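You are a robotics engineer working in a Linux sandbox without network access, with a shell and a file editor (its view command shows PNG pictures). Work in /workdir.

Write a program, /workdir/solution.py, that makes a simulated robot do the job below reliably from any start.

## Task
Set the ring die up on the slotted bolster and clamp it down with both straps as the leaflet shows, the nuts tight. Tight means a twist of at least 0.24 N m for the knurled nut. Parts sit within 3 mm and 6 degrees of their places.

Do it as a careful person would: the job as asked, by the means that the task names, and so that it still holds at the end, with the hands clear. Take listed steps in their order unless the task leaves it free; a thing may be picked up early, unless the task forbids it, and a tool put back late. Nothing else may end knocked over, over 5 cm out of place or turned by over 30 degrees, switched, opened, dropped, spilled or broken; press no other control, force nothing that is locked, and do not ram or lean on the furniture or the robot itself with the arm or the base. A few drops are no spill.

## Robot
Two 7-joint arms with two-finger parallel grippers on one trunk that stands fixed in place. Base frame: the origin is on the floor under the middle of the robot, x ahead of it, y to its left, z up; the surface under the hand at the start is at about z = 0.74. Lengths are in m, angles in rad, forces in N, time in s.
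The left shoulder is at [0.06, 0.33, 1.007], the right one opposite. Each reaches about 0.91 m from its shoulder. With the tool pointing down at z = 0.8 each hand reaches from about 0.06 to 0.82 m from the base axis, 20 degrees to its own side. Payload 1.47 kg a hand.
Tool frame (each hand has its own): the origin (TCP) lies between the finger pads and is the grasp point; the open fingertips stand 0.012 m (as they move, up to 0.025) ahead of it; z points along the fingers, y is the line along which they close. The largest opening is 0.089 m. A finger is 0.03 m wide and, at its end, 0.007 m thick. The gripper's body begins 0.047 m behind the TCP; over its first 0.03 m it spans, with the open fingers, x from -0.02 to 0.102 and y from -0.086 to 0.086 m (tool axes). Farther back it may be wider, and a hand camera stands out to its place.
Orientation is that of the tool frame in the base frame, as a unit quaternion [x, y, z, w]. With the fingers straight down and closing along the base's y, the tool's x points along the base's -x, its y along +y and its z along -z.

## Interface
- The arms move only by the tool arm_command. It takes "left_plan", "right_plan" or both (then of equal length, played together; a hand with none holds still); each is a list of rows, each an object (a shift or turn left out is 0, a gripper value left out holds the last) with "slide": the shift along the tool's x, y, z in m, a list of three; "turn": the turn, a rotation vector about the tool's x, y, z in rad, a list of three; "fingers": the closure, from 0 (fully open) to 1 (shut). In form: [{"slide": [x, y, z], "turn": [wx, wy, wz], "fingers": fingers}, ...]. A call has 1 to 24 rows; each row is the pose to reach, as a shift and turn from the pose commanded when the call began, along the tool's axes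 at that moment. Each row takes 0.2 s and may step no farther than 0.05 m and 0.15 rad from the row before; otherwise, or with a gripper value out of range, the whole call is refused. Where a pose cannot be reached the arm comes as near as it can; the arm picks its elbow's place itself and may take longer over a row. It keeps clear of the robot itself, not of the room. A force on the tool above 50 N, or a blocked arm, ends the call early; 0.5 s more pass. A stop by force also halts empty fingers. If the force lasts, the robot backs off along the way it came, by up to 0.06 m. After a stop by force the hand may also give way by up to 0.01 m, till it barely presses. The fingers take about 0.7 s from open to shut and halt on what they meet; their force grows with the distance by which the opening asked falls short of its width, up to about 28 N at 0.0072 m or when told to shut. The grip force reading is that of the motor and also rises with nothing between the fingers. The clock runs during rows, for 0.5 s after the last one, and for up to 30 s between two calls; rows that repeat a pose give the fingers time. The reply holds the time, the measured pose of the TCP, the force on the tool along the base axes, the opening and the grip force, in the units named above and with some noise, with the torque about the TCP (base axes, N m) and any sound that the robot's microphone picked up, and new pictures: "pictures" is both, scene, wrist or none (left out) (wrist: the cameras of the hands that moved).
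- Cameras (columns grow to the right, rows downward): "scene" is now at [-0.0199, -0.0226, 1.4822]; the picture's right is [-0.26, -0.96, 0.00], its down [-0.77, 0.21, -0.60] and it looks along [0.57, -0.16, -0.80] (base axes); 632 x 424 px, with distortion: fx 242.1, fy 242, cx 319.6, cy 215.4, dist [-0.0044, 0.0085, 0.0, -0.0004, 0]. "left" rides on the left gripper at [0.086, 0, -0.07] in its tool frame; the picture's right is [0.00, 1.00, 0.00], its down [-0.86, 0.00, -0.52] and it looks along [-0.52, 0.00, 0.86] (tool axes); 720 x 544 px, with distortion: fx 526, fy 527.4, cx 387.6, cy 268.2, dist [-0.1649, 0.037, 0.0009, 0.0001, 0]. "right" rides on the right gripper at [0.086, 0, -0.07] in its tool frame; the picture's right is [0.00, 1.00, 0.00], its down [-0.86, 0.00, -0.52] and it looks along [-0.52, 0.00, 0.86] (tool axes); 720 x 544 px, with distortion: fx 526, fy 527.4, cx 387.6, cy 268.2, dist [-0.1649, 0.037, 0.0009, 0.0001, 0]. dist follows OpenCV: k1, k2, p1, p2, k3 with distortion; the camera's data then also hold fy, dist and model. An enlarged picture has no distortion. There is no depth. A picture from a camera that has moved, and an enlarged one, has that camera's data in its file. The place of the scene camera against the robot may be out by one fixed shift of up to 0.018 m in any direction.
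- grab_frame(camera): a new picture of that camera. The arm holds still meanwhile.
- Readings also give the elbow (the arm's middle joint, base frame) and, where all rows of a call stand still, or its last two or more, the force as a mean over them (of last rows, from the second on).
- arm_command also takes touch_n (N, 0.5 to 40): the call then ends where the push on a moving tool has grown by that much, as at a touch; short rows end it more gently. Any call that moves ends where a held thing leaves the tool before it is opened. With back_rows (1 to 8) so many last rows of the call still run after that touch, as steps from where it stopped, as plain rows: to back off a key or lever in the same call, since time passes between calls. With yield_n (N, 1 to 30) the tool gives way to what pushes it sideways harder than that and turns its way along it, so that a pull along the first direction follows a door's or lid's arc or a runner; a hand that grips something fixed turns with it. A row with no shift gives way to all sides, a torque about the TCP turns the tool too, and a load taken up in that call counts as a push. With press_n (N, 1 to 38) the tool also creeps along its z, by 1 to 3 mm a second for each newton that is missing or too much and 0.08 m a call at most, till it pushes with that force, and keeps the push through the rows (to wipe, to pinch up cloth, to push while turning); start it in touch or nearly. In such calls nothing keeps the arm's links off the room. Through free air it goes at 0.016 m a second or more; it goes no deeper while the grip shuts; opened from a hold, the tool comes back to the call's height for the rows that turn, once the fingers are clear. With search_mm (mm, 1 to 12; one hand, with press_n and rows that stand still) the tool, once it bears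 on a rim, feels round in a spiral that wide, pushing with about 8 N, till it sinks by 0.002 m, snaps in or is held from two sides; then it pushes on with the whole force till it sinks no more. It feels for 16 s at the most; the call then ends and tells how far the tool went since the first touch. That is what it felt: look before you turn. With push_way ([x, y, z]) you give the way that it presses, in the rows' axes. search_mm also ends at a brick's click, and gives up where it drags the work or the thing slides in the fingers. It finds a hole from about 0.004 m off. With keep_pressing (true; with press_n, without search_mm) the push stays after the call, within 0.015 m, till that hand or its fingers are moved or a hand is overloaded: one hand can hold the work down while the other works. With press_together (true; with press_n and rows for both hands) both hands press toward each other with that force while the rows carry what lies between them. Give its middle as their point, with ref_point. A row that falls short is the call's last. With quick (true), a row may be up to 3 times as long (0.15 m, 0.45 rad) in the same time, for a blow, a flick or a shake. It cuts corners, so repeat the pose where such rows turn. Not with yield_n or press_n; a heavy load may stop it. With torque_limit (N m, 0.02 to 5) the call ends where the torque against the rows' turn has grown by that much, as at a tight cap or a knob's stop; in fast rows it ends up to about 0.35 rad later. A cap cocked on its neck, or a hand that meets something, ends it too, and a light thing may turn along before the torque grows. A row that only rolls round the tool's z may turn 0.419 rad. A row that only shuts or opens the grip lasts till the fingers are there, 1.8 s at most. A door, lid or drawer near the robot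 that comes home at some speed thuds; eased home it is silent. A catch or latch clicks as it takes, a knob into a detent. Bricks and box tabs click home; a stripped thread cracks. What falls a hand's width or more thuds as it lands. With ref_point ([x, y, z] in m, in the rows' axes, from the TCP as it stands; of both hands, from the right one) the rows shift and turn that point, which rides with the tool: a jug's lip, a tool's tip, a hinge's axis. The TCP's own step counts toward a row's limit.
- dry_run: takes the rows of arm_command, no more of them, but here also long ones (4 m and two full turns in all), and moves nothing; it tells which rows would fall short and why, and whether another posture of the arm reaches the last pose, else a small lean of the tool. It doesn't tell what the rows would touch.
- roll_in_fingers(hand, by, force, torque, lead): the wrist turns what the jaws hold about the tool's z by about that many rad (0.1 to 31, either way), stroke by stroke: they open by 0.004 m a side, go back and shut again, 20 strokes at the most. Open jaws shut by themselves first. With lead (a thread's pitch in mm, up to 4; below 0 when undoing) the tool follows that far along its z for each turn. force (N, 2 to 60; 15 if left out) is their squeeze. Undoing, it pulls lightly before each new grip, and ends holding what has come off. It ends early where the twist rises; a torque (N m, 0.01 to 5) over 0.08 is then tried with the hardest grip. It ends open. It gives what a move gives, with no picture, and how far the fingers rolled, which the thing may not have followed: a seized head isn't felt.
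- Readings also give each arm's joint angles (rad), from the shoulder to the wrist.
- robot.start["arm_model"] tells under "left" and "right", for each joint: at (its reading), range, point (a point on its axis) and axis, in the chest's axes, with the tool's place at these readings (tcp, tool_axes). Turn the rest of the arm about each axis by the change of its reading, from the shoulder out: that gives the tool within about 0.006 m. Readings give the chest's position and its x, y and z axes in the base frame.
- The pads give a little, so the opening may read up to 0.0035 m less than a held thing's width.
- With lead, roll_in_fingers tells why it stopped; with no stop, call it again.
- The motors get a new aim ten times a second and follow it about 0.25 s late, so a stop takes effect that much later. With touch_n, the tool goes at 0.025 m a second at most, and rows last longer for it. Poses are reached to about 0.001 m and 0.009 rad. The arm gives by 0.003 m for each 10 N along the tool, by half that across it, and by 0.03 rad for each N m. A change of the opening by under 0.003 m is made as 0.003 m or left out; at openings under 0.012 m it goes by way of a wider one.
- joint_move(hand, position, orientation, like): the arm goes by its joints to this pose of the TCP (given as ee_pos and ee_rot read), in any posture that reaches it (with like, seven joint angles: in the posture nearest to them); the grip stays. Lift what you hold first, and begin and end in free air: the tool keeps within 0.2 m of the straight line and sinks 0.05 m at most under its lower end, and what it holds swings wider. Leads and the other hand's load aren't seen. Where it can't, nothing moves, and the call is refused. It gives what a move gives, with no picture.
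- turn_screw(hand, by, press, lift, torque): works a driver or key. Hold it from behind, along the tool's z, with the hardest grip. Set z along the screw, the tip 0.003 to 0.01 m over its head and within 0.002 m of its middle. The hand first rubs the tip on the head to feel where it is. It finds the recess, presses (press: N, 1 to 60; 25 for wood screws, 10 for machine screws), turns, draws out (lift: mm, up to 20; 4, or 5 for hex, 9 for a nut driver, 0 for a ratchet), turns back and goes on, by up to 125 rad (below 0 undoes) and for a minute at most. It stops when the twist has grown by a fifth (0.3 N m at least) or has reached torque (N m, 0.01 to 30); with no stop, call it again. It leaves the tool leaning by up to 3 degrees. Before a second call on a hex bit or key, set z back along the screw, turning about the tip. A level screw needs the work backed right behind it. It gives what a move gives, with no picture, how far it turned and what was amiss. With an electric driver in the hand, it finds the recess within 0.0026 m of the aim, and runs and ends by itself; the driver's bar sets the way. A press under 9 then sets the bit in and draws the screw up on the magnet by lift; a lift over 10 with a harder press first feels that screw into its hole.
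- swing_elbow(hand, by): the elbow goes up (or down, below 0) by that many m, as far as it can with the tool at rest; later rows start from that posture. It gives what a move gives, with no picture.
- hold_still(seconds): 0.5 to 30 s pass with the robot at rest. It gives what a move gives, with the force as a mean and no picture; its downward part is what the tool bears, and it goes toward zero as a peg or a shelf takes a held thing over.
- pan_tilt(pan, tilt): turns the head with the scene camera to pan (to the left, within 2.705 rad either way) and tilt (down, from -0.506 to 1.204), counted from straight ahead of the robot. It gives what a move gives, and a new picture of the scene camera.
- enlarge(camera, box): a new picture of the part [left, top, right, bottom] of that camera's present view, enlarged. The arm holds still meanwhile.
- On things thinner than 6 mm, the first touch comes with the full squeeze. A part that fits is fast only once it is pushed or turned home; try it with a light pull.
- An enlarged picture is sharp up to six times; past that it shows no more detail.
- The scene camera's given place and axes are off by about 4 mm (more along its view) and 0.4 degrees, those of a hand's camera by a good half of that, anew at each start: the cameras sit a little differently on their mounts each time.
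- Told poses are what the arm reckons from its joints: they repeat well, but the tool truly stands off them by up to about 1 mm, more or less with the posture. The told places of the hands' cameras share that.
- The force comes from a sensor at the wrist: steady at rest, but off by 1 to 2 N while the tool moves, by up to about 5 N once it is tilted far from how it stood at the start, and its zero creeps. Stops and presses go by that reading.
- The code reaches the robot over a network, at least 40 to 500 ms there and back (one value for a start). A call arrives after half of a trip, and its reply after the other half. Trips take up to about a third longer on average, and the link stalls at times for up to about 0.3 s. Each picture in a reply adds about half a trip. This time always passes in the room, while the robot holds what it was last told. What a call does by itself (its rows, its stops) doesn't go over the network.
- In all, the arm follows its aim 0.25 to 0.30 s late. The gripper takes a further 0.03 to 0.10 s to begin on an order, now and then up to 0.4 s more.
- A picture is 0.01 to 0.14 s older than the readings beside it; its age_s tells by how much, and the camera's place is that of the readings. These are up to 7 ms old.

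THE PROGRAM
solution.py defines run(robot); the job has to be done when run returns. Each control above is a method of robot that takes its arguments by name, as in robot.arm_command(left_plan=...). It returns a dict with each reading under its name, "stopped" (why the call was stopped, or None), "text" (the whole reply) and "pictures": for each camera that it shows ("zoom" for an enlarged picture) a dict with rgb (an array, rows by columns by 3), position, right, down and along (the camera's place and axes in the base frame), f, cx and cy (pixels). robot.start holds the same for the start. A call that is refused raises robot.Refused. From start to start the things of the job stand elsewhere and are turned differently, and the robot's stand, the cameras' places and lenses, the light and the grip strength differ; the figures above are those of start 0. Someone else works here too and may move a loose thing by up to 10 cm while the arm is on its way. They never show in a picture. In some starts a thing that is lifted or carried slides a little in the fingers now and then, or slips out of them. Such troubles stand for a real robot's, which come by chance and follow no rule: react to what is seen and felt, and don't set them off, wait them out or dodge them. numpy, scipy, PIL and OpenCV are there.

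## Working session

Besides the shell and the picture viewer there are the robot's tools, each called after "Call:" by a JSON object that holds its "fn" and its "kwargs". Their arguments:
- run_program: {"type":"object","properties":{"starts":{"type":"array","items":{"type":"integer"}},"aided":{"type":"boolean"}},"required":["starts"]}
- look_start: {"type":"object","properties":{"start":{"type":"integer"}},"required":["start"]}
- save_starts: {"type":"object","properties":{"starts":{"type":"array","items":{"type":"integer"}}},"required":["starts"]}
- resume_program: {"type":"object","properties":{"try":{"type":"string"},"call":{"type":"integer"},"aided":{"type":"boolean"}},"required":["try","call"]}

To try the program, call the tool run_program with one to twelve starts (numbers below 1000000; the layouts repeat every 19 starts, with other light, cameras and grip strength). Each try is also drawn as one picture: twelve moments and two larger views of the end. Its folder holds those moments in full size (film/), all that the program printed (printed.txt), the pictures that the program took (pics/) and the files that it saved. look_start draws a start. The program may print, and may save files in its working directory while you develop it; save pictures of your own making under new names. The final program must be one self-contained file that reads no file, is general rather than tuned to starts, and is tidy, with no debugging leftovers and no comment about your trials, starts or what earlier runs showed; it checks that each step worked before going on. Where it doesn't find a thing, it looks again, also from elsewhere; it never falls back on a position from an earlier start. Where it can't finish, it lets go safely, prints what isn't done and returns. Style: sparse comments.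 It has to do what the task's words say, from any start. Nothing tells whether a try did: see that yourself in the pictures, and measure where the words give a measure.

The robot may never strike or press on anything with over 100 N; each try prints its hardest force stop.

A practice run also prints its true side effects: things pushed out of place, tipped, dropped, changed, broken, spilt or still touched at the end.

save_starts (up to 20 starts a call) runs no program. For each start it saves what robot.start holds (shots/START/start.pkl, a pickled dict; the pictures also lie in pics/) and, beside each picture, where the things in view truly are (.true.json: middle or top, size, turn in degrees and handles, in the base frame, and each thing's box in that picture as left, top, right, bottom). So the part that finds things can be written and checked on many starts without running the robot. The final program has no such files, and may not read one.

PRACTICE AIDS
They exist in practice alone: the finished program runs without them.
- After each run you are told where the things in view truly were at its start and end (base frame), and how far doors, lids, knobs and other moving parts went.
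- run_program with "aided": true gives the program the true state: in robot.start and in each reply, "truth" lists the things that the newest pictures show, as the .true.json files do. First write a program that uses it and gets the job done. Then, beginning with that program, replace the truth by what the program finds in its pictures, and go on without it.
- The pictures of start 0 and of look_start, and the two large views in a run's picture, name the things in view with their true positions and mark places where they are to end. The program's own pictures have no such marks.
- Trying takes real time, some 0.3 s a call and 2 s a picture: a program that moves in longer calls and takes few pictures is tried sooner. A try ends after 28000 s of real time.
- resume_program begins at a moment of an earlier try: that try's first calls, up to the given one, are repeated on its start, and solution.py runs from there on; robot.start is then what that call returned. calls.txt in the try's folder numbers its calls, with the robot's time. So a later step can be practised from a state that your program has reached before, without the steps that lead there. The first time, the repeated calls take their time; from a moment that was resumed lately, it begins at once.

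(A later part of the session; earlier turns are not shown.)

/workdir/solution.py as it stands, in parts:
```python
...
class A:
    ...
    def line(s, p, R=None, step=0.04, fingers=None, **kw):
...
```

View /workdir/dbg/m1.png

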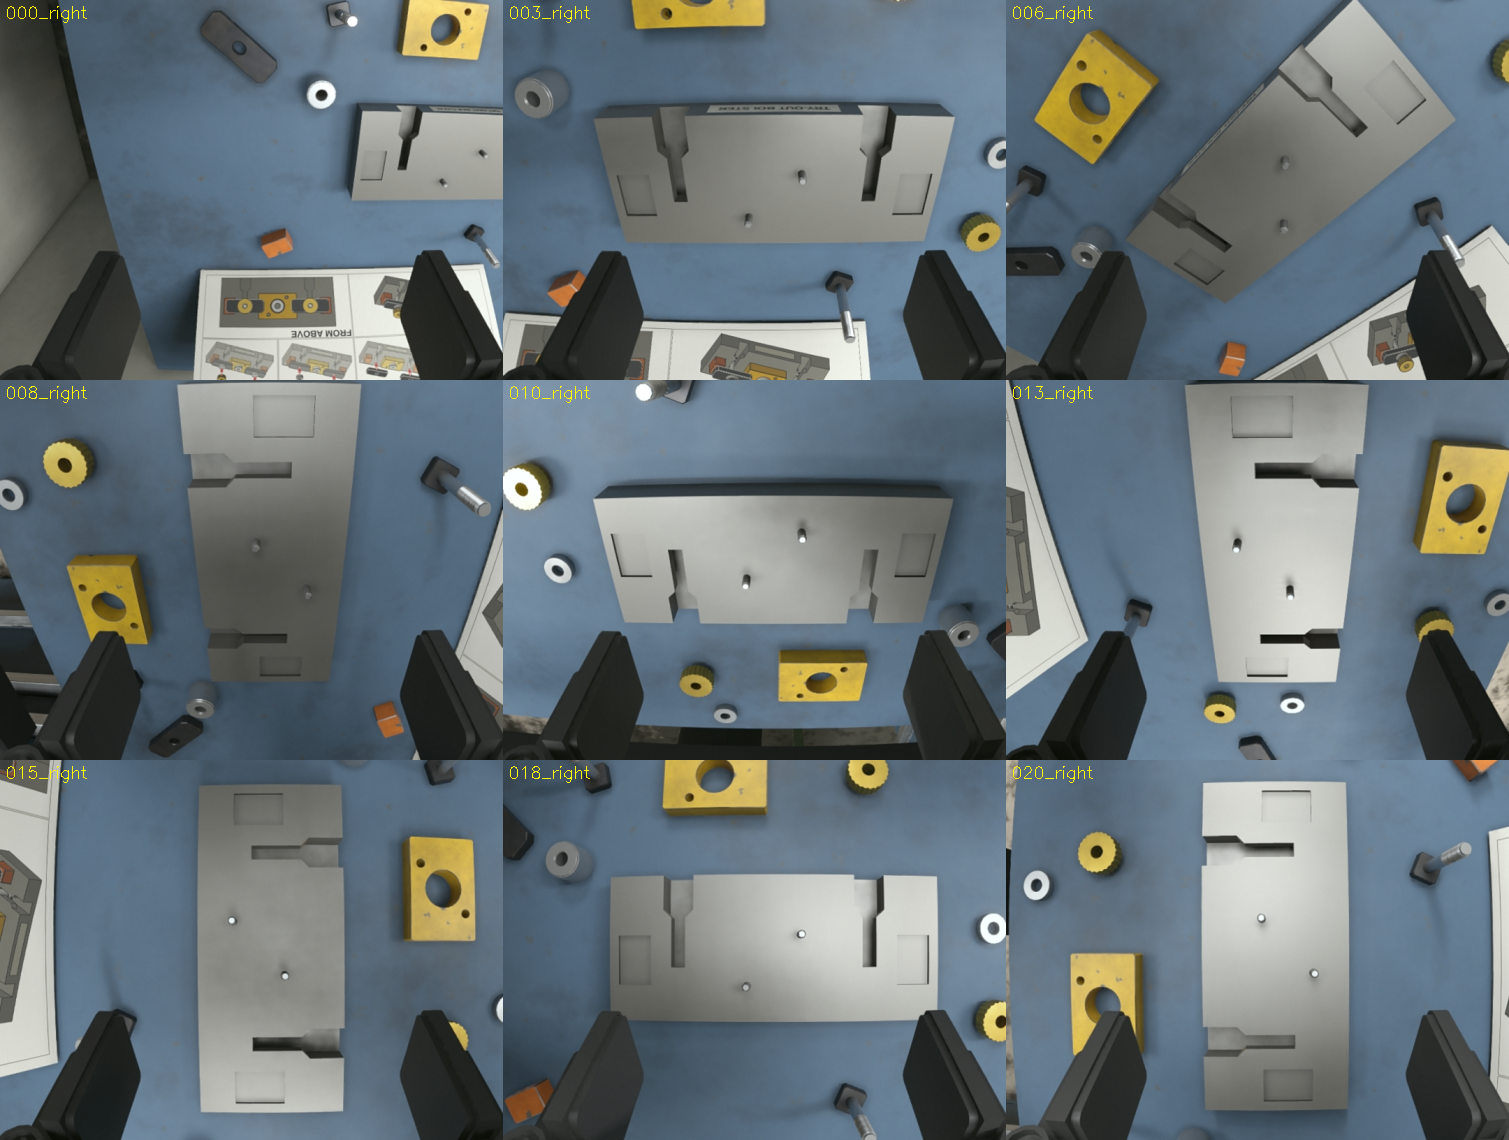

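View /workdir/dbg/m2.png

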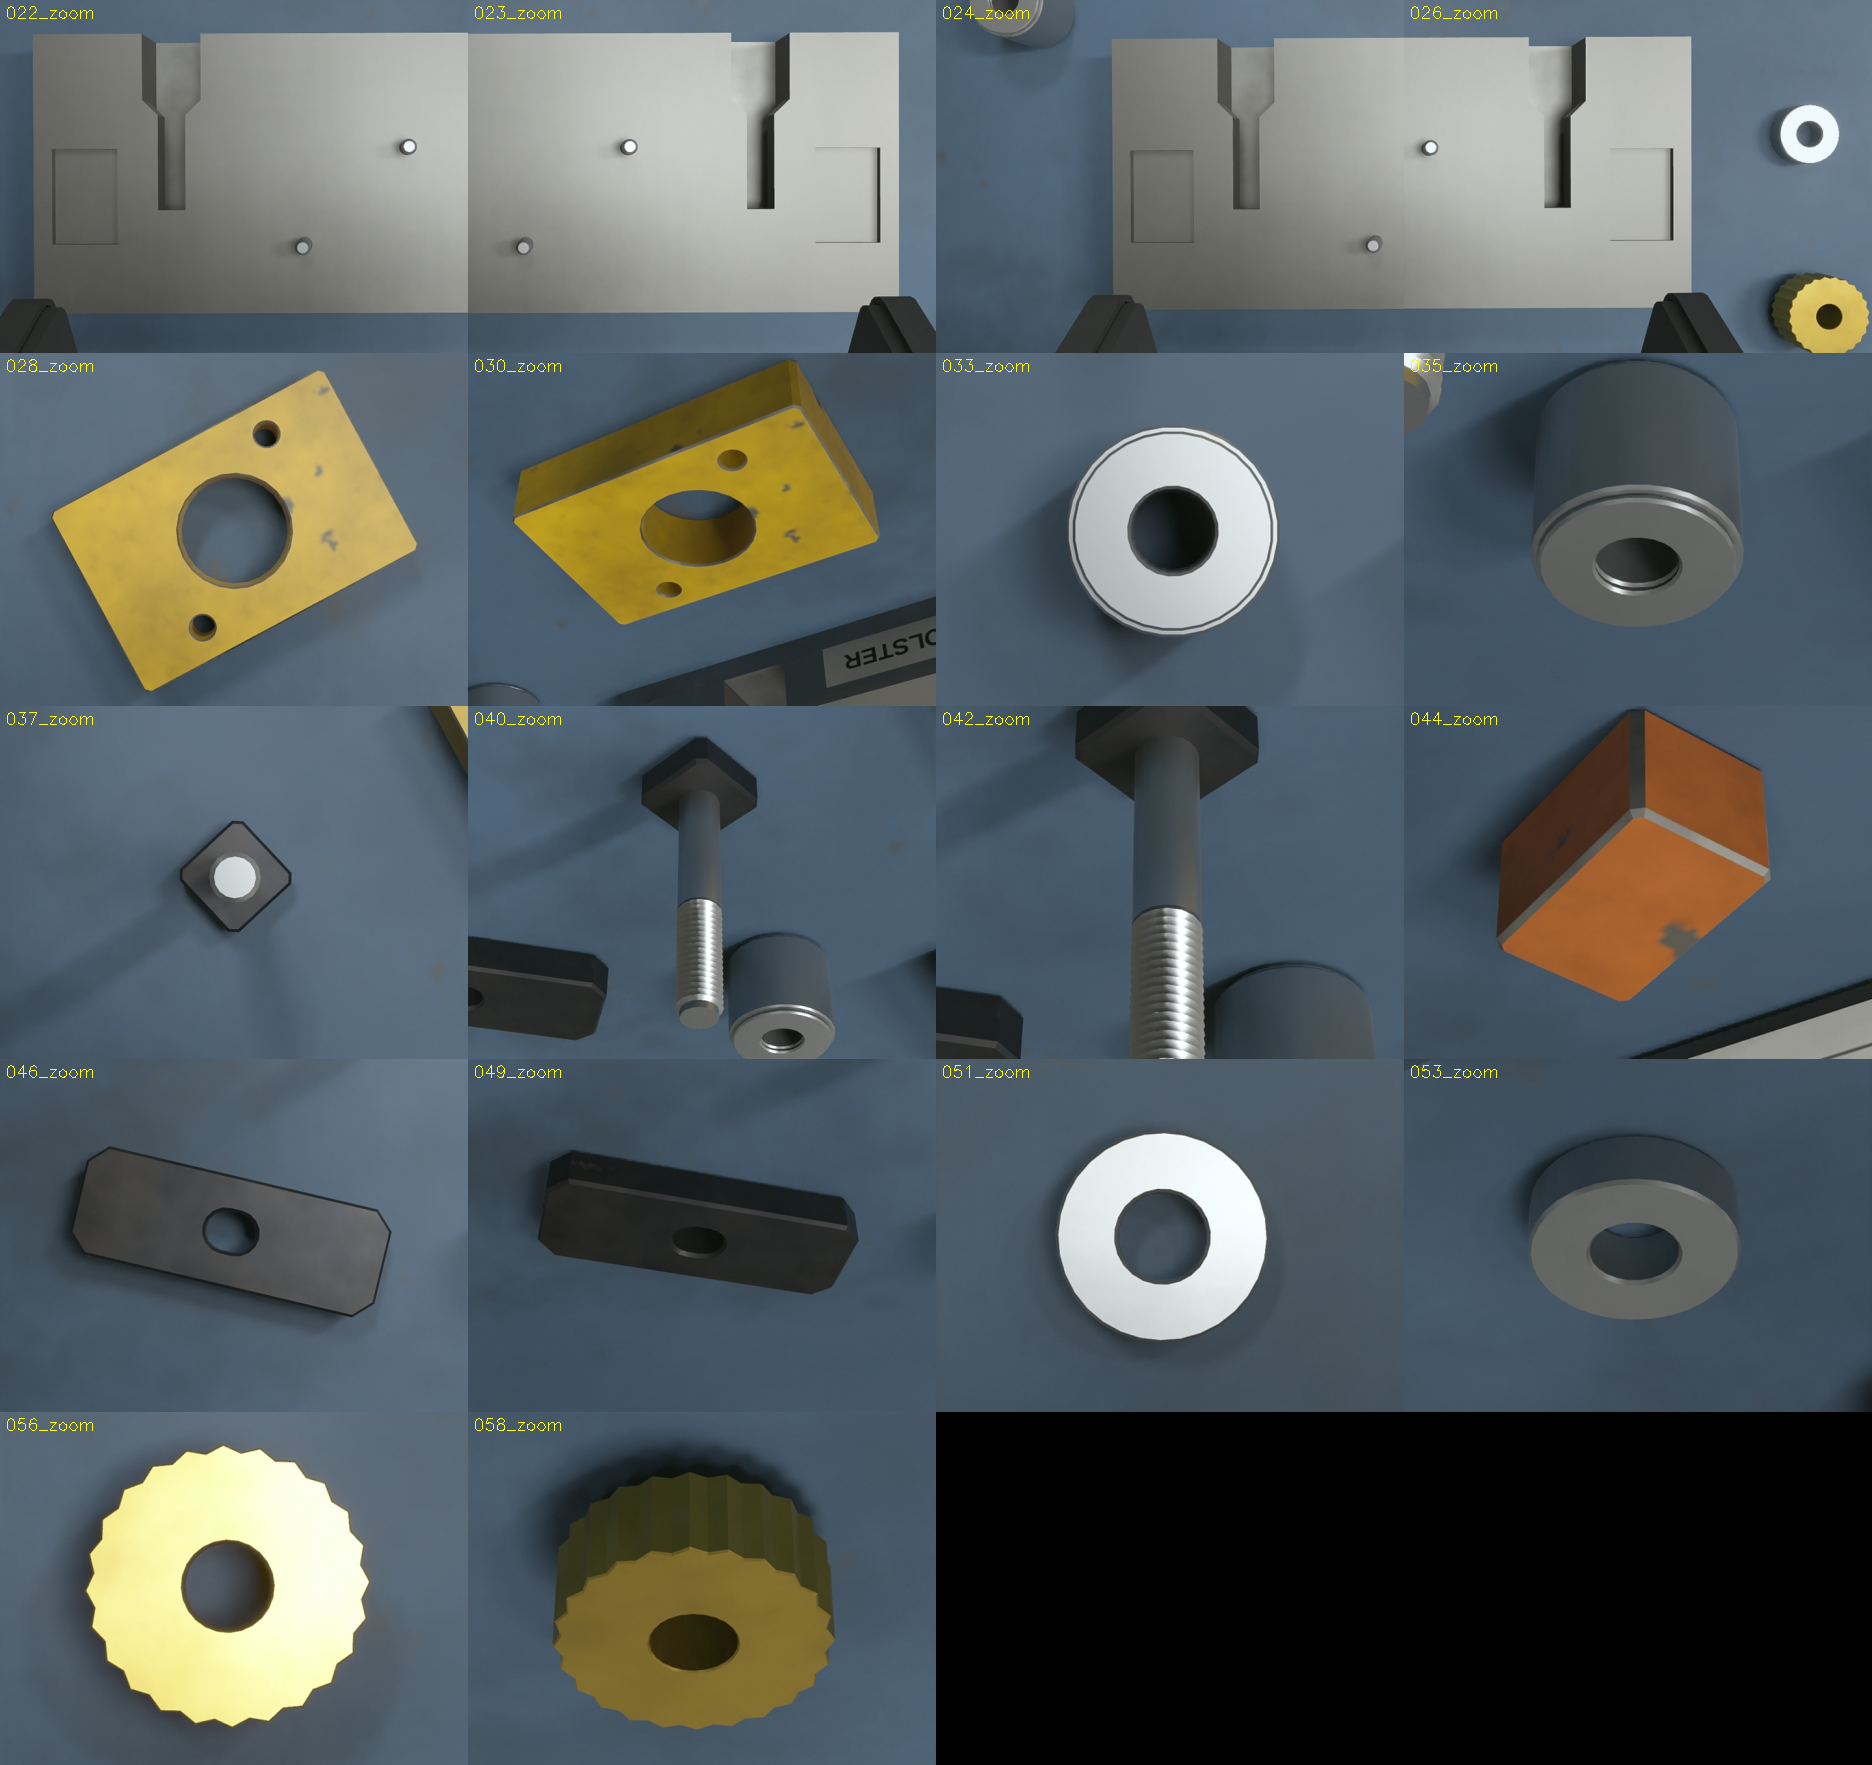

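```bash
cd /workdir; cat > devcam.py <<'EOF'
import json, numpy as np, cv2
def load(path):
    d=json.load(open(path[:-4]+'.json'))
    d['rgb']=cv2.cvtColor(cv2.imread(path),cv2.COLOR_BGR2RGB)
    return d
class Cam:
    def __init__(s,d):
        s.rgb=d['rgb']; s.p=np.array(d['position'],float)
        s.R=np.array([d['right'],d['down'],d['along']],float).T
        s.f=np.array([d['f'],d.get('fy',d['f'])]); s.c=np.array([d['cx'],d['cy']]); s.k=np.array(d.get('dist',[0]*5),float)
    def proj(s,P):
        q=(np.asarray(P,float)-s.p)@s.R
        x,y=q[...,0]/q[...,2],q[...,1]/q[...,2]
        r2=x*x+y*y; k1,k2,p1,p2,k3=s.k
        g=1+r2*(k1+r2*(k2+r2*k3))
        return np.stack([x*g+2*p1*x*y+p2*(r2+2*x*x),y*g+p1*(r2+2*y*y)+2*p2*x*y],-1)*s.f+s.c
def rect(c,ctr,yaw,z,hx,hy,ppm,grid=5):
    xs=np.arange(-hx*ppm,hx*ppm+1)/ppm/1000; ys=-np.arange(-hy*ppm,hy*ppm+1)/ppm/1000
    X,Y=np.meshgrid(xs,ys); a=np.radians(yaw)
    P=np.stack([ctr[0]+X*np.cos(a)-Y*np.sin(a),ctr[1]+X*np.sin(a)+Y*np.cos(a),X*0+z],-1)
    uv=c.proj(P).astype(np.float32)
    im=cv2.remap(c.rgb[...,::-1].copy(),uv[...,0],uv[...,1],cv2.INTER_CUBIC)
    return im
EOF
python3 - <<'EOF'
from devcam import *
import glob
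from scipy.optimize import least_squares
d='runs/004_start14/pics/'
# rough corner picks (montage px /0.7) refined by hand later
ims=[]
for z in (0.766,):
  for n in ('018_right','015_right','020_right','010_right'):
    c=Cam(load(d+n+'.png'))
    ims.append(rect(c,(0.539,-0.11),-90,z,140,70,3))
cv2.imwrite('dbg/r.png',np.vstack([np.hstack(ims[:2]),np.hstack(ims[2:])]))
print(json.load(open(d+'022_zoom.json')))
EOF
```

```text
{'position': [0.5381, -0.11, 1.04], 'right': [-0.0008, 1.0, 0.0006], 'down': [1.0, 0.0008, 0.0075], 'along': [0.0075, 0.0006, -1.0], 'f': 1073.7, 'cx': 544.8, 'cy': 269.6, 'age_s': 0.046}
```

View /workdir/dbg/r.png

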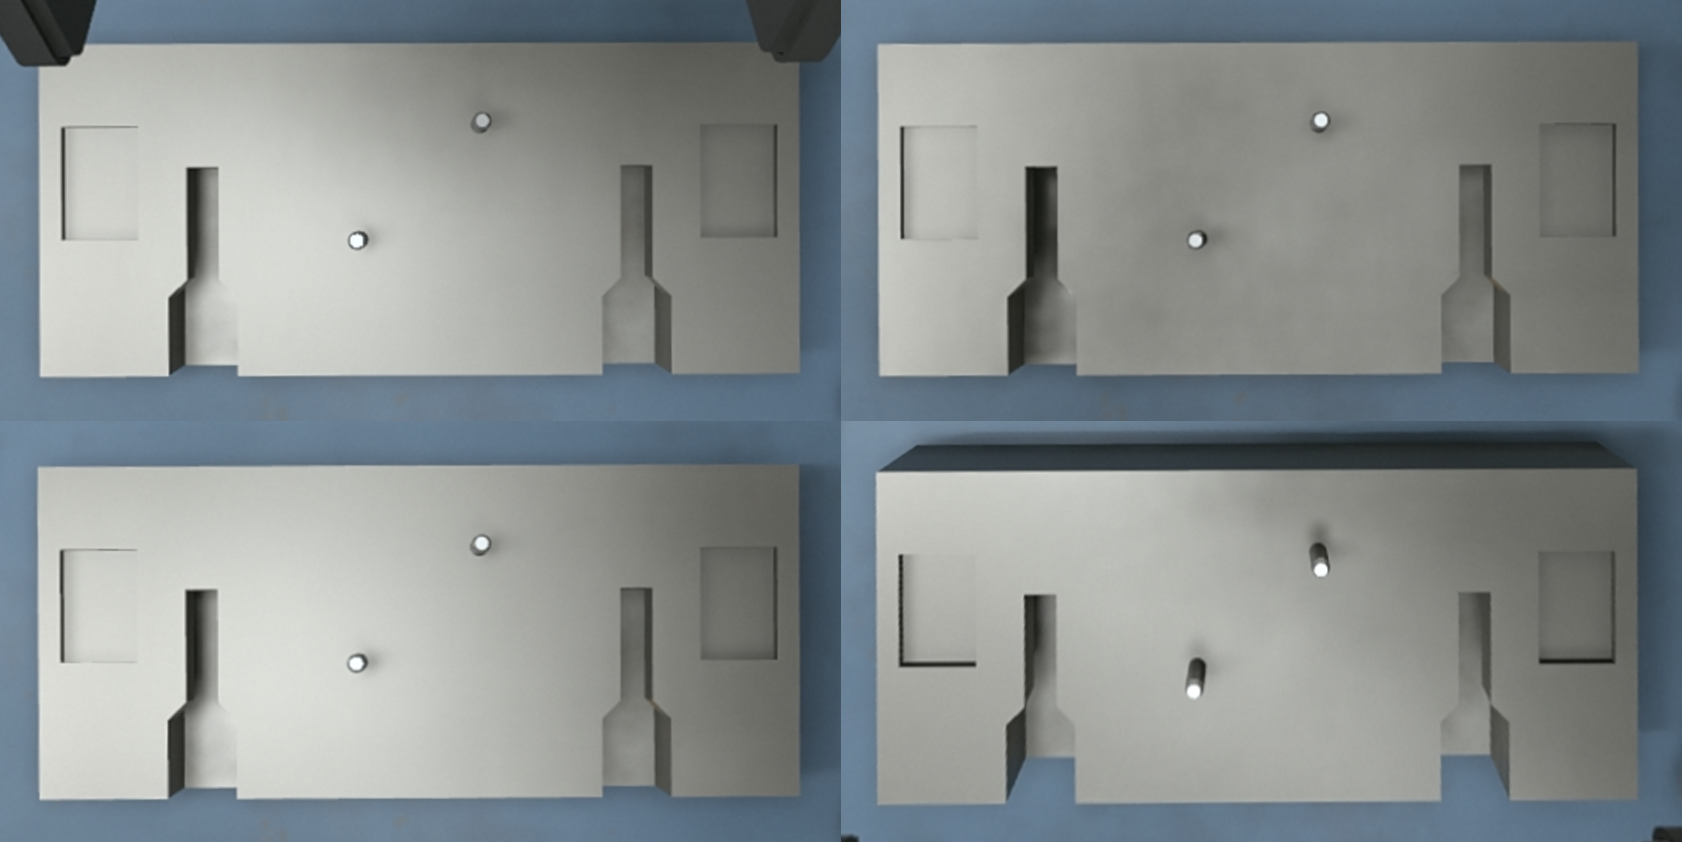

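```bash
cd /workdir; cat > /tmp/cal.py <<'EOF'
import sys; sys.path.insert(0,'/workdir')
from devcam import *
import glob, copy
from scipy.optimize import least_squares
from scipy.spatial.transform import Rotation as Rot
from scipy.ndimage import map_coordinates
d='runs/004_start14/pics/'
cams=[Cam(load(f)) for f in sorted(glob.glob(d+'*_right.png'))[1:]+[d+n+'_zoom.png' for n in('022','023','024','026')]]
def seg(a,b,z,step=3):
    a,b=np.array(a,float),np.array(b,float); n=int(np.linalg.norm(b-a)/step)
    t=(np.arange(n)+.5)/n
    P=np.c_[a+(b-a)*t[:,None],np.full(n,z)]/1000; T=np.tile(np.r_[(b-a)/np.linalg.norm(b-a),0],(n,1))
    return P,T
S=[seg((-124,55),(124,55),0),seg((-126,-53),(-126,53),0),seg((126,-53),(126,53),0),seg((-124,-55),(-86,-55),0),seg((-58,-55),(58,-55),0),seg((86,-55),(124,-55),0)]
P=np.vstack([s[0] for s in S]);T=np.vstack([s[1] for s in S])
def corr(c,x):
    c=copy.copy(c); c.p=c.p+c.R@x[:3]; c.R=c.R@Rot.from_rotvec(x[3:6]).as_matrix(); return c
def world(x,P): return Rot.from_euler('z',x[9]).apply(P)+x[6:9]
x=np.r_[np.zeros(6),0.539,-0.11,0.768,-np.pi/2]
for rng in (5,3,2,2):
    obs=[]
    for c in cams:
        cc=corr(c,x); uv=cc.proj(world(x,P)); t=cc.proj(world(x,P+T*1e-4))-uv; t/=np.linalg.norm(t,axis=1)[:,None]; n=np.c_[-t[:,1],t[:,0]]
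        s=np.arange(-rng-1,rng+1.01,0.25)
        g=uv[:,None]+n[:,None]*s[None,:,None]
        im=cv2.GaussianBlur(c.rgb.astype(np.float32),(0,0),0.7)
        pr=cv2.remap(im,g[...,0].astype(np.float32),g[...,1].astype(np.float32),cv2.INTER_CUBIC)
        gr=np.linalg.norm(pr[:,8:]-pr[:,:-8],axis=2); ss=s[4:-4]
        k=gr.argmax(1); ok=(gr.max(1)>8)&(k>0)&(k<len(ss)-1)&(uv>5).all(1)&(uv<np.array(c.rgb.shape[1::-1])-5).all(1)&(pr.mean((1,2))>45)
        k=np.clip(k,1,len(ss)-2); i=np.arange(len(k))
        a,b,e=gr[i,k-1],gr[i,k],gr[i,k+1]; o=ss[k]+0.25*0.5*(a-e)/(a-2*b+e-1e-9)
        obs.append((ok,(uv+n*o[:,None])[ok],n[ok]))
    def res(x,split=False):
        r=[((corr(c,x).proj(world(x,P[ok]))-m)*n).sum(1) for c,(ok,m,n) in zip(cams,obs)]
        return r if split else np.concatenate(r)
    x=least_squares(res,x,loss='soft_l1',f_scale=0.3,x_scale=[1e-3]*3+[4e-3]*3+[1e-3]*3+[4e-3]).x
    print(np.round(x[:3]*1000,2),np.round(np.degrees(x[3:6]),3),np.round(x[6:9],4),np.degrees(x[9]))
print([ (len(r),round(float(np.median(abs(r))),2)) for r in res(x,True)])
np.save('/tmp/x14.npy',x)
ims=[]
for c,ctr in ((cams[8],(75,0)),(cams[9],(-75,0))):
    w=world(x,np.r_[ctr,0]/1000)
    im=rect(corr(c,x),w,np.degrees(x[9]),x[8],60,60,8)
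    im=np.clip((im-im.mean())*1.6+128,0,255).astype(np.uint8)
    for v in range(-60,61,10):
        k=480+v*8
        cv2.line(im,(k,0),(k,12),(0,0,255)); cv2.putText(im,str(ctr[0]+v),(k-12,26),0,0.4,(0,0,255))
        cv2.line(im,(0,k),(12,k),(0,0,255)); cv2.putText(im,str(-v),(14,k+4),0,0.4,(0,0,255))
    ims.append(im)
cv2.imwrite('dbg/r.png',np.hstack(ims[::-1]))
# profiles
def prof(c,a,b,z):
    a,b=np.array(a,float),np.array(b,float); L=np.linalg.norm(b-a); t=np.arange(0,L,0.05)
    u=(b-a)/L; v=np.array([-u[1],u[0]])
    Q=a+t[None,:,None]*u+np.linspace(-2,2,9)[:,None,None]*v
    uv=corr(c,x).proj(world(x,np.c_[Q.reshape(-1,2),np.full(Q.size//2,z)]/1000)).reshape(9,-1,2).astype(np.float32)
    p=cv2.remap(c.rgb.astype(np.float32),uv[...,0],uv[...,1],cv2.INTER_CUBIC).mean((0,2))
    g=abs(p[10:]-p[:-10]); from scipy.signal import find_peaks
    k,_=find_peaks(g,height=3,distance=12,prominence=2.5)
    ax=np.argmax(abs(u))
    print(a,b,[(round(float((a+u*t[j+5])[ax]),2),int(g[j])) for j in k])
for c,sg in ((cams[8],1),(cams[9],-1)):
    prof(c,(sg*50,-42),(sg*130,-42),0); prof(c,(sg*50,5),(sg*130,5),0); prof(c,(sg*72,-10),(sg*72,30),0); prof(c,(sg*106,-20),(sg*106,40),0)
EOF
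python3 /tmp/cal.py
```

```text
[ 2.27 -0.4  -0.74] [-0.01  -0.361  0.887] [ 0.5392 -0.1091  0.7682] -90.68654329246377
[ 2.33 -0.36 -0.74] [-0.001 -0.375  0.904] [ 0.5392 -0.1091  0.7682] -90.70354186944441
[ 2.29 -0.36 -0.78] [-0.003 -0.368  0.904] [ 0.5392 -0.1091  0.7682] -90.70126961649598
[ 2.3  -0.36 -0.77] [-0.003 -0.37   0.913] [ 0.5392 -0.1091  0.7682] -90.71078852670642
[(214, 0.37), (195, 0.26), (181, 0.5), (214, 0.1), (194, 0.34), (214, 0.12), (203, 0.45), (214, 0.41), (130, 0.28), (129, 0.21), (97, 0.2), (94, 0.21)]
[ 50. -42.] [130. -42.] [(60.2, 37), (76.9, 4), (77.5, 64), (82.5, 4), (83.15, 55), (125.85, 29)]
[50.  5.] [130.   5.] [(65.7, 3), (66.3, 41), (67.65, 3), (72.55, 5), (74.35, 20), (76.4, 3), (77.05, 59), (92.95, 13), (94.6, 3), (117.3, 31), (118.55, 28), (125.85, 19)]
[ 72. -10.] [72. 30.] [(14.4, 55)]
[106. -20.] [106.  40.] [(-9.85, 29), (-7.65, 3), (27.95, 32)]
[-50. -42.] [-130.  -42.] [(-60.7, 9), (-76.5, 9), (-77.9, 53), (-82.85, 11), (-83.5, 161), (-125.35, 5), (-126.0, 89)]
[-50.   5.] [-130.    5.] [(-66.85, 43), (-72.35, 28), (-74.8, 14), (-76.75, 4), (-77.5, 166), (-78.1, 21), (-116.15, 11), (-117.0, 6), (-117.6, 112), (-118.75, 150), (-119.4, 12), (-126.05, 87)]
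[-72. -10.] [-72.  30.] [(12.15, 5), (13.7, 10), (14.3, 166), (15.15, 3)]
[-106.  -20.] [-106.   40.] [(-9.95, 37), (26.75, 7), (27.75, 80)]
```

View /workdir/dbg/r.png

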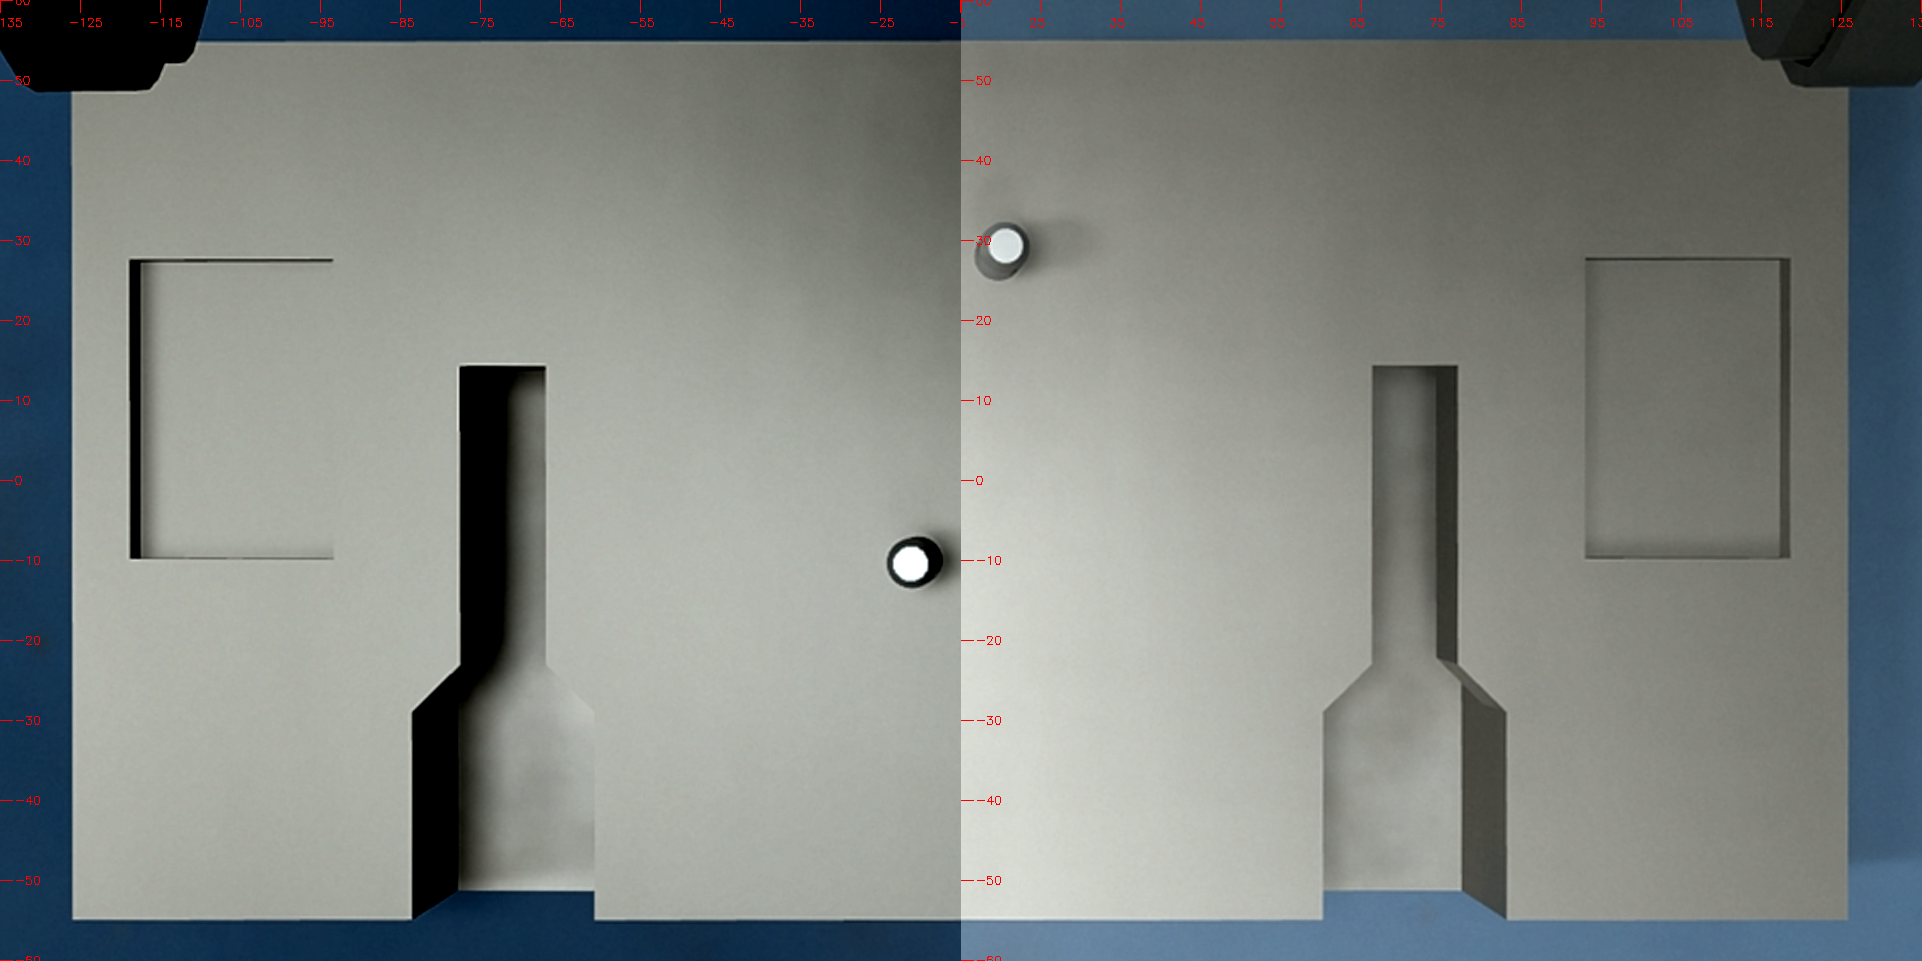

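```bash
cd /workdir; cat > /tmp/meas.py <<'EOF'
import sys; sys.path.insert(0,'/workdir')
from devcam import *
import copy
from scipy.spatial.transform import Rotation as Rot
from scipy.signal import find_peaks
d='runs/004_start14/pics/'
def R(n,ctr,yaw,z,hx,hy,ppm):
    c=Cam(load(d+n+'_zoom.png')); c.p=c.p+[0,0,0.0004]
    im=rect(c,ctr,yaw,z,hx,hy,ppm)
    g=im.astype(np.float32)
    H,W=im.shape[:2]
    for nm,p in (('row',g[H//2-2:H//2+3].mean(0)),('col',g[:,W//2-2:W//2+3].mean(1))):
        e=np.linalg.norm(p[2:]-p[:-2],axis=1); k,_=find_peaks(e,height=12,prominence=8)
        print(n,nm,[round(float((j+1-len(p)//2)/ppm),1) for j in k])
    for v in range(-hx//5*5,hx,5):
        k=W//2+v*ppm; cv2.line(im,(k,0),(k,8),(0,0,255)); cv2.putText(im,str(v),(k-8,20),0,0.33,(0,0,255))
    for v in range(-hy//5*5,hy,5):
        k=H//2-v*ppm; cv2.line(im,(0,k),(8,k),(0,0,255)); cv2.putText(im,str(v),(10,k+4),0,0.33,(0,0,255))
    return im
out=np.zeros((1050,1750,3),np.uint8)
def put(im,x,y): out[y:y+im.shape[0],x:x+im.shape[1]]=im
put(R('028',(0.4,-0.157),-90,0.758,46,32,9),0,0)
put(R('046',(0.424,-0.362),-132,0.752,46,20,9),0,600)
put(R('033',(0.468,-0.28),0,0.768,18,18,12),850,0)
put(R('051',(0.333,-0.056),0,0.748,18,18,12),1300,0)
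put(R('056',(0.394,-0.033),0,0.758,18,18,12),850,450)
put(R('037',(0.391,-0.264),104,0.749,16,16,12),1300,450)
R('037',(0.391,-0.264),104,0.812,16,16,12)
cv2.imwrite('dbg/r.png',out)
# bolt side view: project axis heights
c=Cam(load(d+'040_zoom.png')); im=c.rgb[...,::-1].copy()
for z in (0,8,9,10,45,50,72):
    r=5 if z>10 else 5
    a=np.linspace(0,6.28,40); uv=c.proj(np.c_[0.391+r*1e-3*np.cos(a),-0.264+r*1e-3*np.sin(a),a*0+0.74+z*1e-3])
    print(z,uv.mean(0))
EOF
python3 /tmp/meas.py
```

```text
028 row [-41.7, -17.2, -15.8, -15.3, -14.3, 14.1, 15.2, 15.7, 41.6]
028 col [-28.2, -27.9, -16.0, -15.4, -14.6, 14.0, 15.4, 27.2]
046 row [-41.7, -41.1, -7.6, -6.8, -6.4, 6.8, 7.9, 41.3]
046 col [-14.9, -14.1, -6.2, -5.3, 5.3, 6.3, 14.3, 15.0]
033 row [-14.6, -14.3, -13.8, -13.4, -6.4, -6.2, -5.8, 5.4, 6.0, 6.4, 13.7, 14.0, 14.6]
033 col [-15.0, -14.4, -14.1, -6.8, -6.3, 5.4, 5.8, 13.2, 13.5, 13.8, 14.1, 14.4]
051 row [-12.2, -5.5, -5.2, 5.5, 6.1, 6.3, 12.8]
051 col [-12.2, -5.4, -4.9, 5.7, 6.2, 12.9]
056 row [-15.5, -4.7, -4.2, 6.4, 17.2]
056 col [-17.0, -16.8, -5.5, -5.0, 4.8, 5.4, 15.9]
037 row [-11.8, -9.8, -6.2, -5.1, -4.8, 5.0, 5.2, 5.6, 6.5, 10.5, 11.2]
037 col [-10.6, -9.8, -6.1, -4.8, 5.6, 6.8, 10.4, 11.2]
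037 row [-8.9, -7.3, -4.7, -4.0, -3.8, 4.3, 5.2, 8.3, 8.9]
037 col [-8.3, -7.8, -4.8, -3.8, -3.6, 4.1, 5.1, 7.9, 8.5]
0 [356.25541394 109.37003335]
8 [356.20386457 144.07037914]
9 [356.19727686 148.50470619]
10 [356.19065634 152.96107537]
45 [355.93618443 324.21936681]
50 [355.89581005 351.38565348]
72 [355.70403895 480.4002042 ]
```

View /workdir/dbg/r.png

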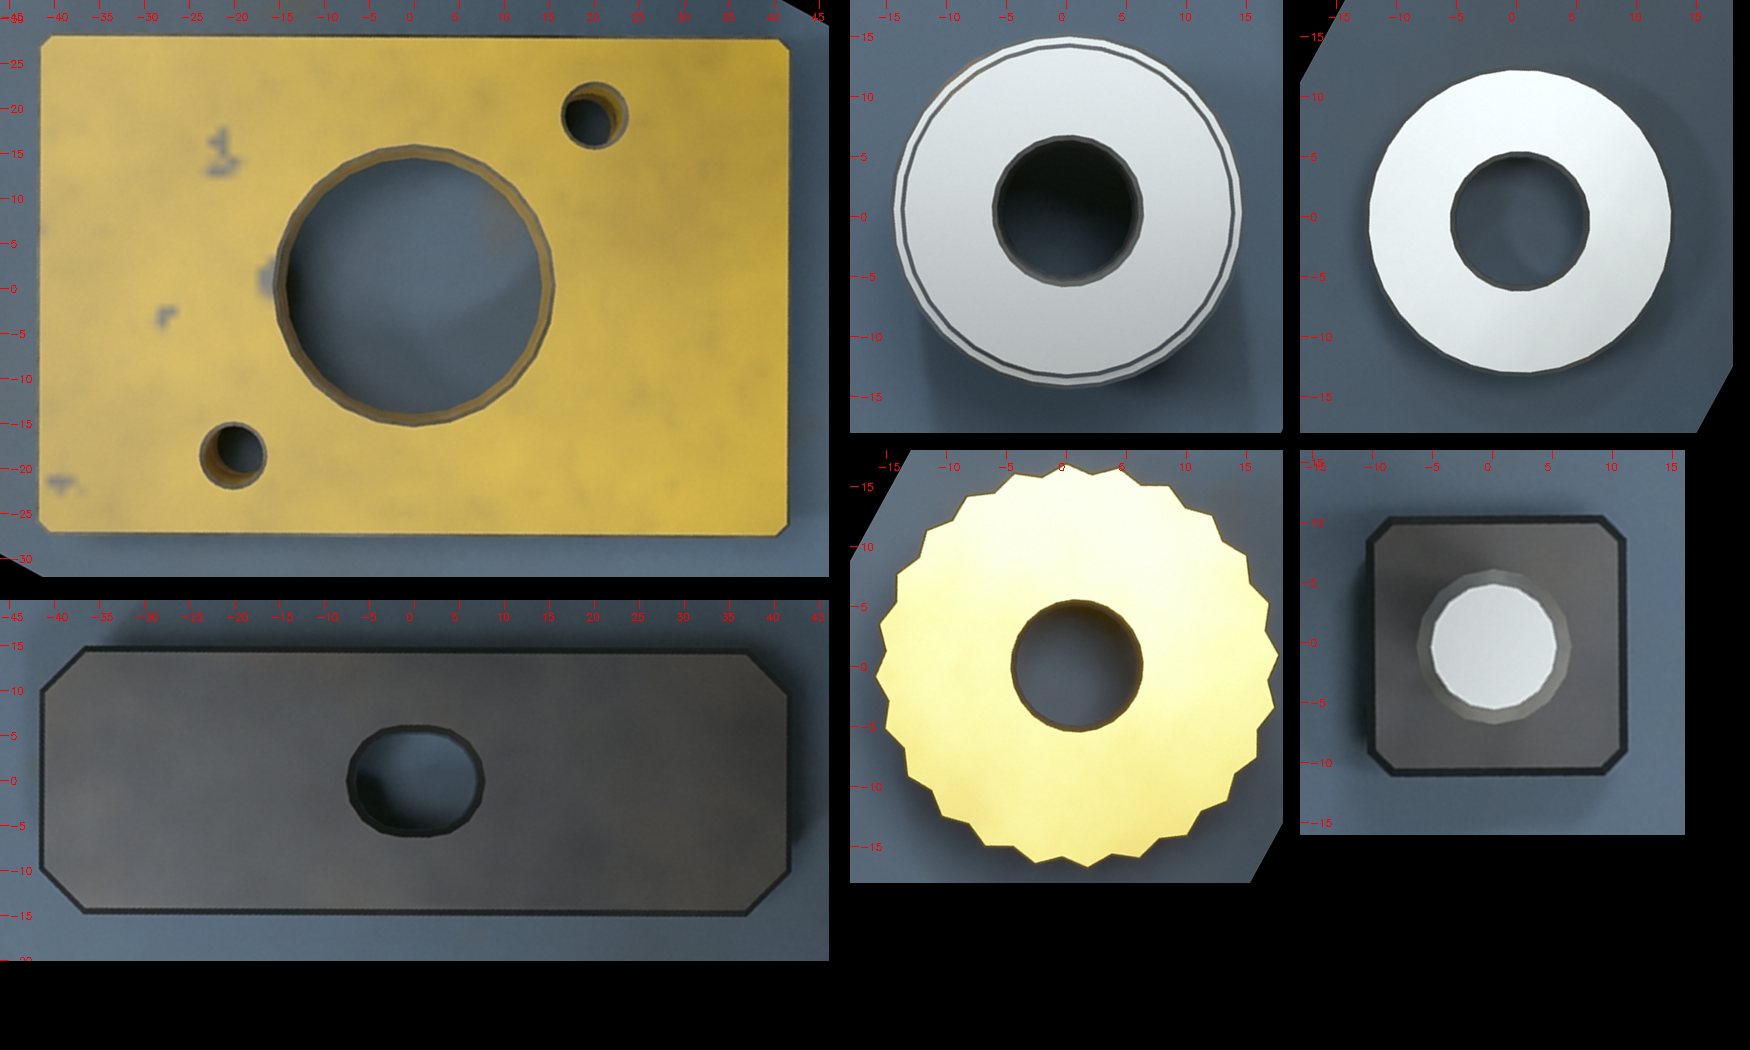

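```bash
cd /workdir; cat > solution.py <<'EOF'
import numpy as np, json, time
from scipy.spatial.transform import Rotation as Rot
def down(yaw, pitch=0.0):
    return Rot.from_euler('z', yaw) * Rot.from_euler('y', np.pi + pitch)
def wrap(a): return (a+np.pi)%(2*np.pi)-np.pi
class A:
    def __init__(s, robot, hand):
        s.robot, s.hand, s.r = robot, hand, robot.start
        s.sg = 1 if hand=='right' else -1
    def pose(s):
        return np.array(s.r[s.hand+'_ee_pos']), Rot.from_quat(s.r[s.hand+'_ee_rot'])
    def az(s,p): return np.arctan2(p[1]+0.33*s.sg,p[0]-0.06)
    def jm(s, p, yaw, pitch=0):
        az=s.az(p); R=down(yaw,pitch)
        like=[s.sg*az,0,0,1.7,0,1.4,s.sg*wrap(az-yaw-np.pi)]
        try:
            s.r = s.robot.joint_move(hand=s.hand, position=list(map(float,p)), orientation=list(map(float,R.as_quat())), like=like)
        except s.robot.Refused as e:
            print('refused', e); return
        s.show('jm',p,R)
    def show(s,w,p,R):
        p1,R1=s.pose()
        print(w, s.r['time'], np.round((p1-p)*1000,1), np.round((R.inv()*R1).as_rotvec(),4), s.r[s.hand+'_joint angles'], s.r[s.hand+'_force'], s.r[s.hand+'_finger_gap'], s.r['stopped'])
    def go(s,p,yaw):
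        p=np.array(p,float)
        p0,R0=s.pose(); x=R0.apply([1,0,0]); y0=np.arctan2(-x[1],-x[0])
        q7=s.sg*s.r[s.hand+'_joint angles'][6]
        w0=q7+wrap(s.az(p0)-y0-np.pi-q7); w1=wrap(s.az(p)-yaw-np.pi)
        n=int(max(1,np.ceil(np.linalg.norm(p-p0)/0.045),np.ceil((abs(w1-w0)+abs(s.az(p)-s.az(p0)))/0.13)))
        way=[(p0+(p-p0)*t,down(s.az(p0+(p-p0)*t)-np.pi-w0-(w1-w0)*t)) for t in np.arange(1,n+1)/n]
        for i in range(0,n,20):
            pa,Ra=s.pose()
            rows=[dict(slide=list(Ra.inv().apply(q-pa)),turn=list((Ra.inv()*R).as_rotvec())) for q,R in way[i:i+20]]
            s.r=s.robot.arm_command(**{s.hand+'_plan':rows})
        s.show('go',p,down(yaw))
    def grip(s,f):
        s.r=s.robot.arm_command(**{s.hand+'_plan':[dict(fingers=f)]})
        print('grip',f,s.r['time'],s.r[s.hand+'_finger_gap'],s.r[s.hand+'_finger_force'])
    def shot(s):
        r = s.robot.grab_frame(camera=s.hand)
        for t in r.get('truth',[]): s.truth[t['name']+str(t['centre'])]=t
def run(robot):
    L,R=A(robot,'left'),A(robot,'right')
    R.truth=L.truth={t['name']+str(t['centre']):t for t in robot.start['truth']}
    L.jm([0.25,0.5,1.08],np.pi/2)
    h=np.pi/2
    R.jm([0.52,-0.42,1.07],-h); R.shot()
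    for p,yaw in (((0.52,-0.12),-h),((0.52,-0.02),h),((0.52,-0.25),h)):
        R.go([*p,1.07],yaw); R.shot()
    B=[t for t in R.truth.values() if 'bolster' in t['name']][0]['centre']
    for yaw,pitch in ((h,0.5),(h,-0.1),(np.pi,0),(-h,-0.1),(-h,0.5)):
        Rr=down(yaw,pitch)
        R.jm(np.array(B)+[0,0,0.01]-Rr.apply(np.array([0.086,0,-0.07])+0.29*np.array([-0.517,0,0.856])),yaw,pitch); R.shot()
    json.dump(list(R.truth.values()),open('truth.json','w'))
EOF
```

```text
(no output)
```

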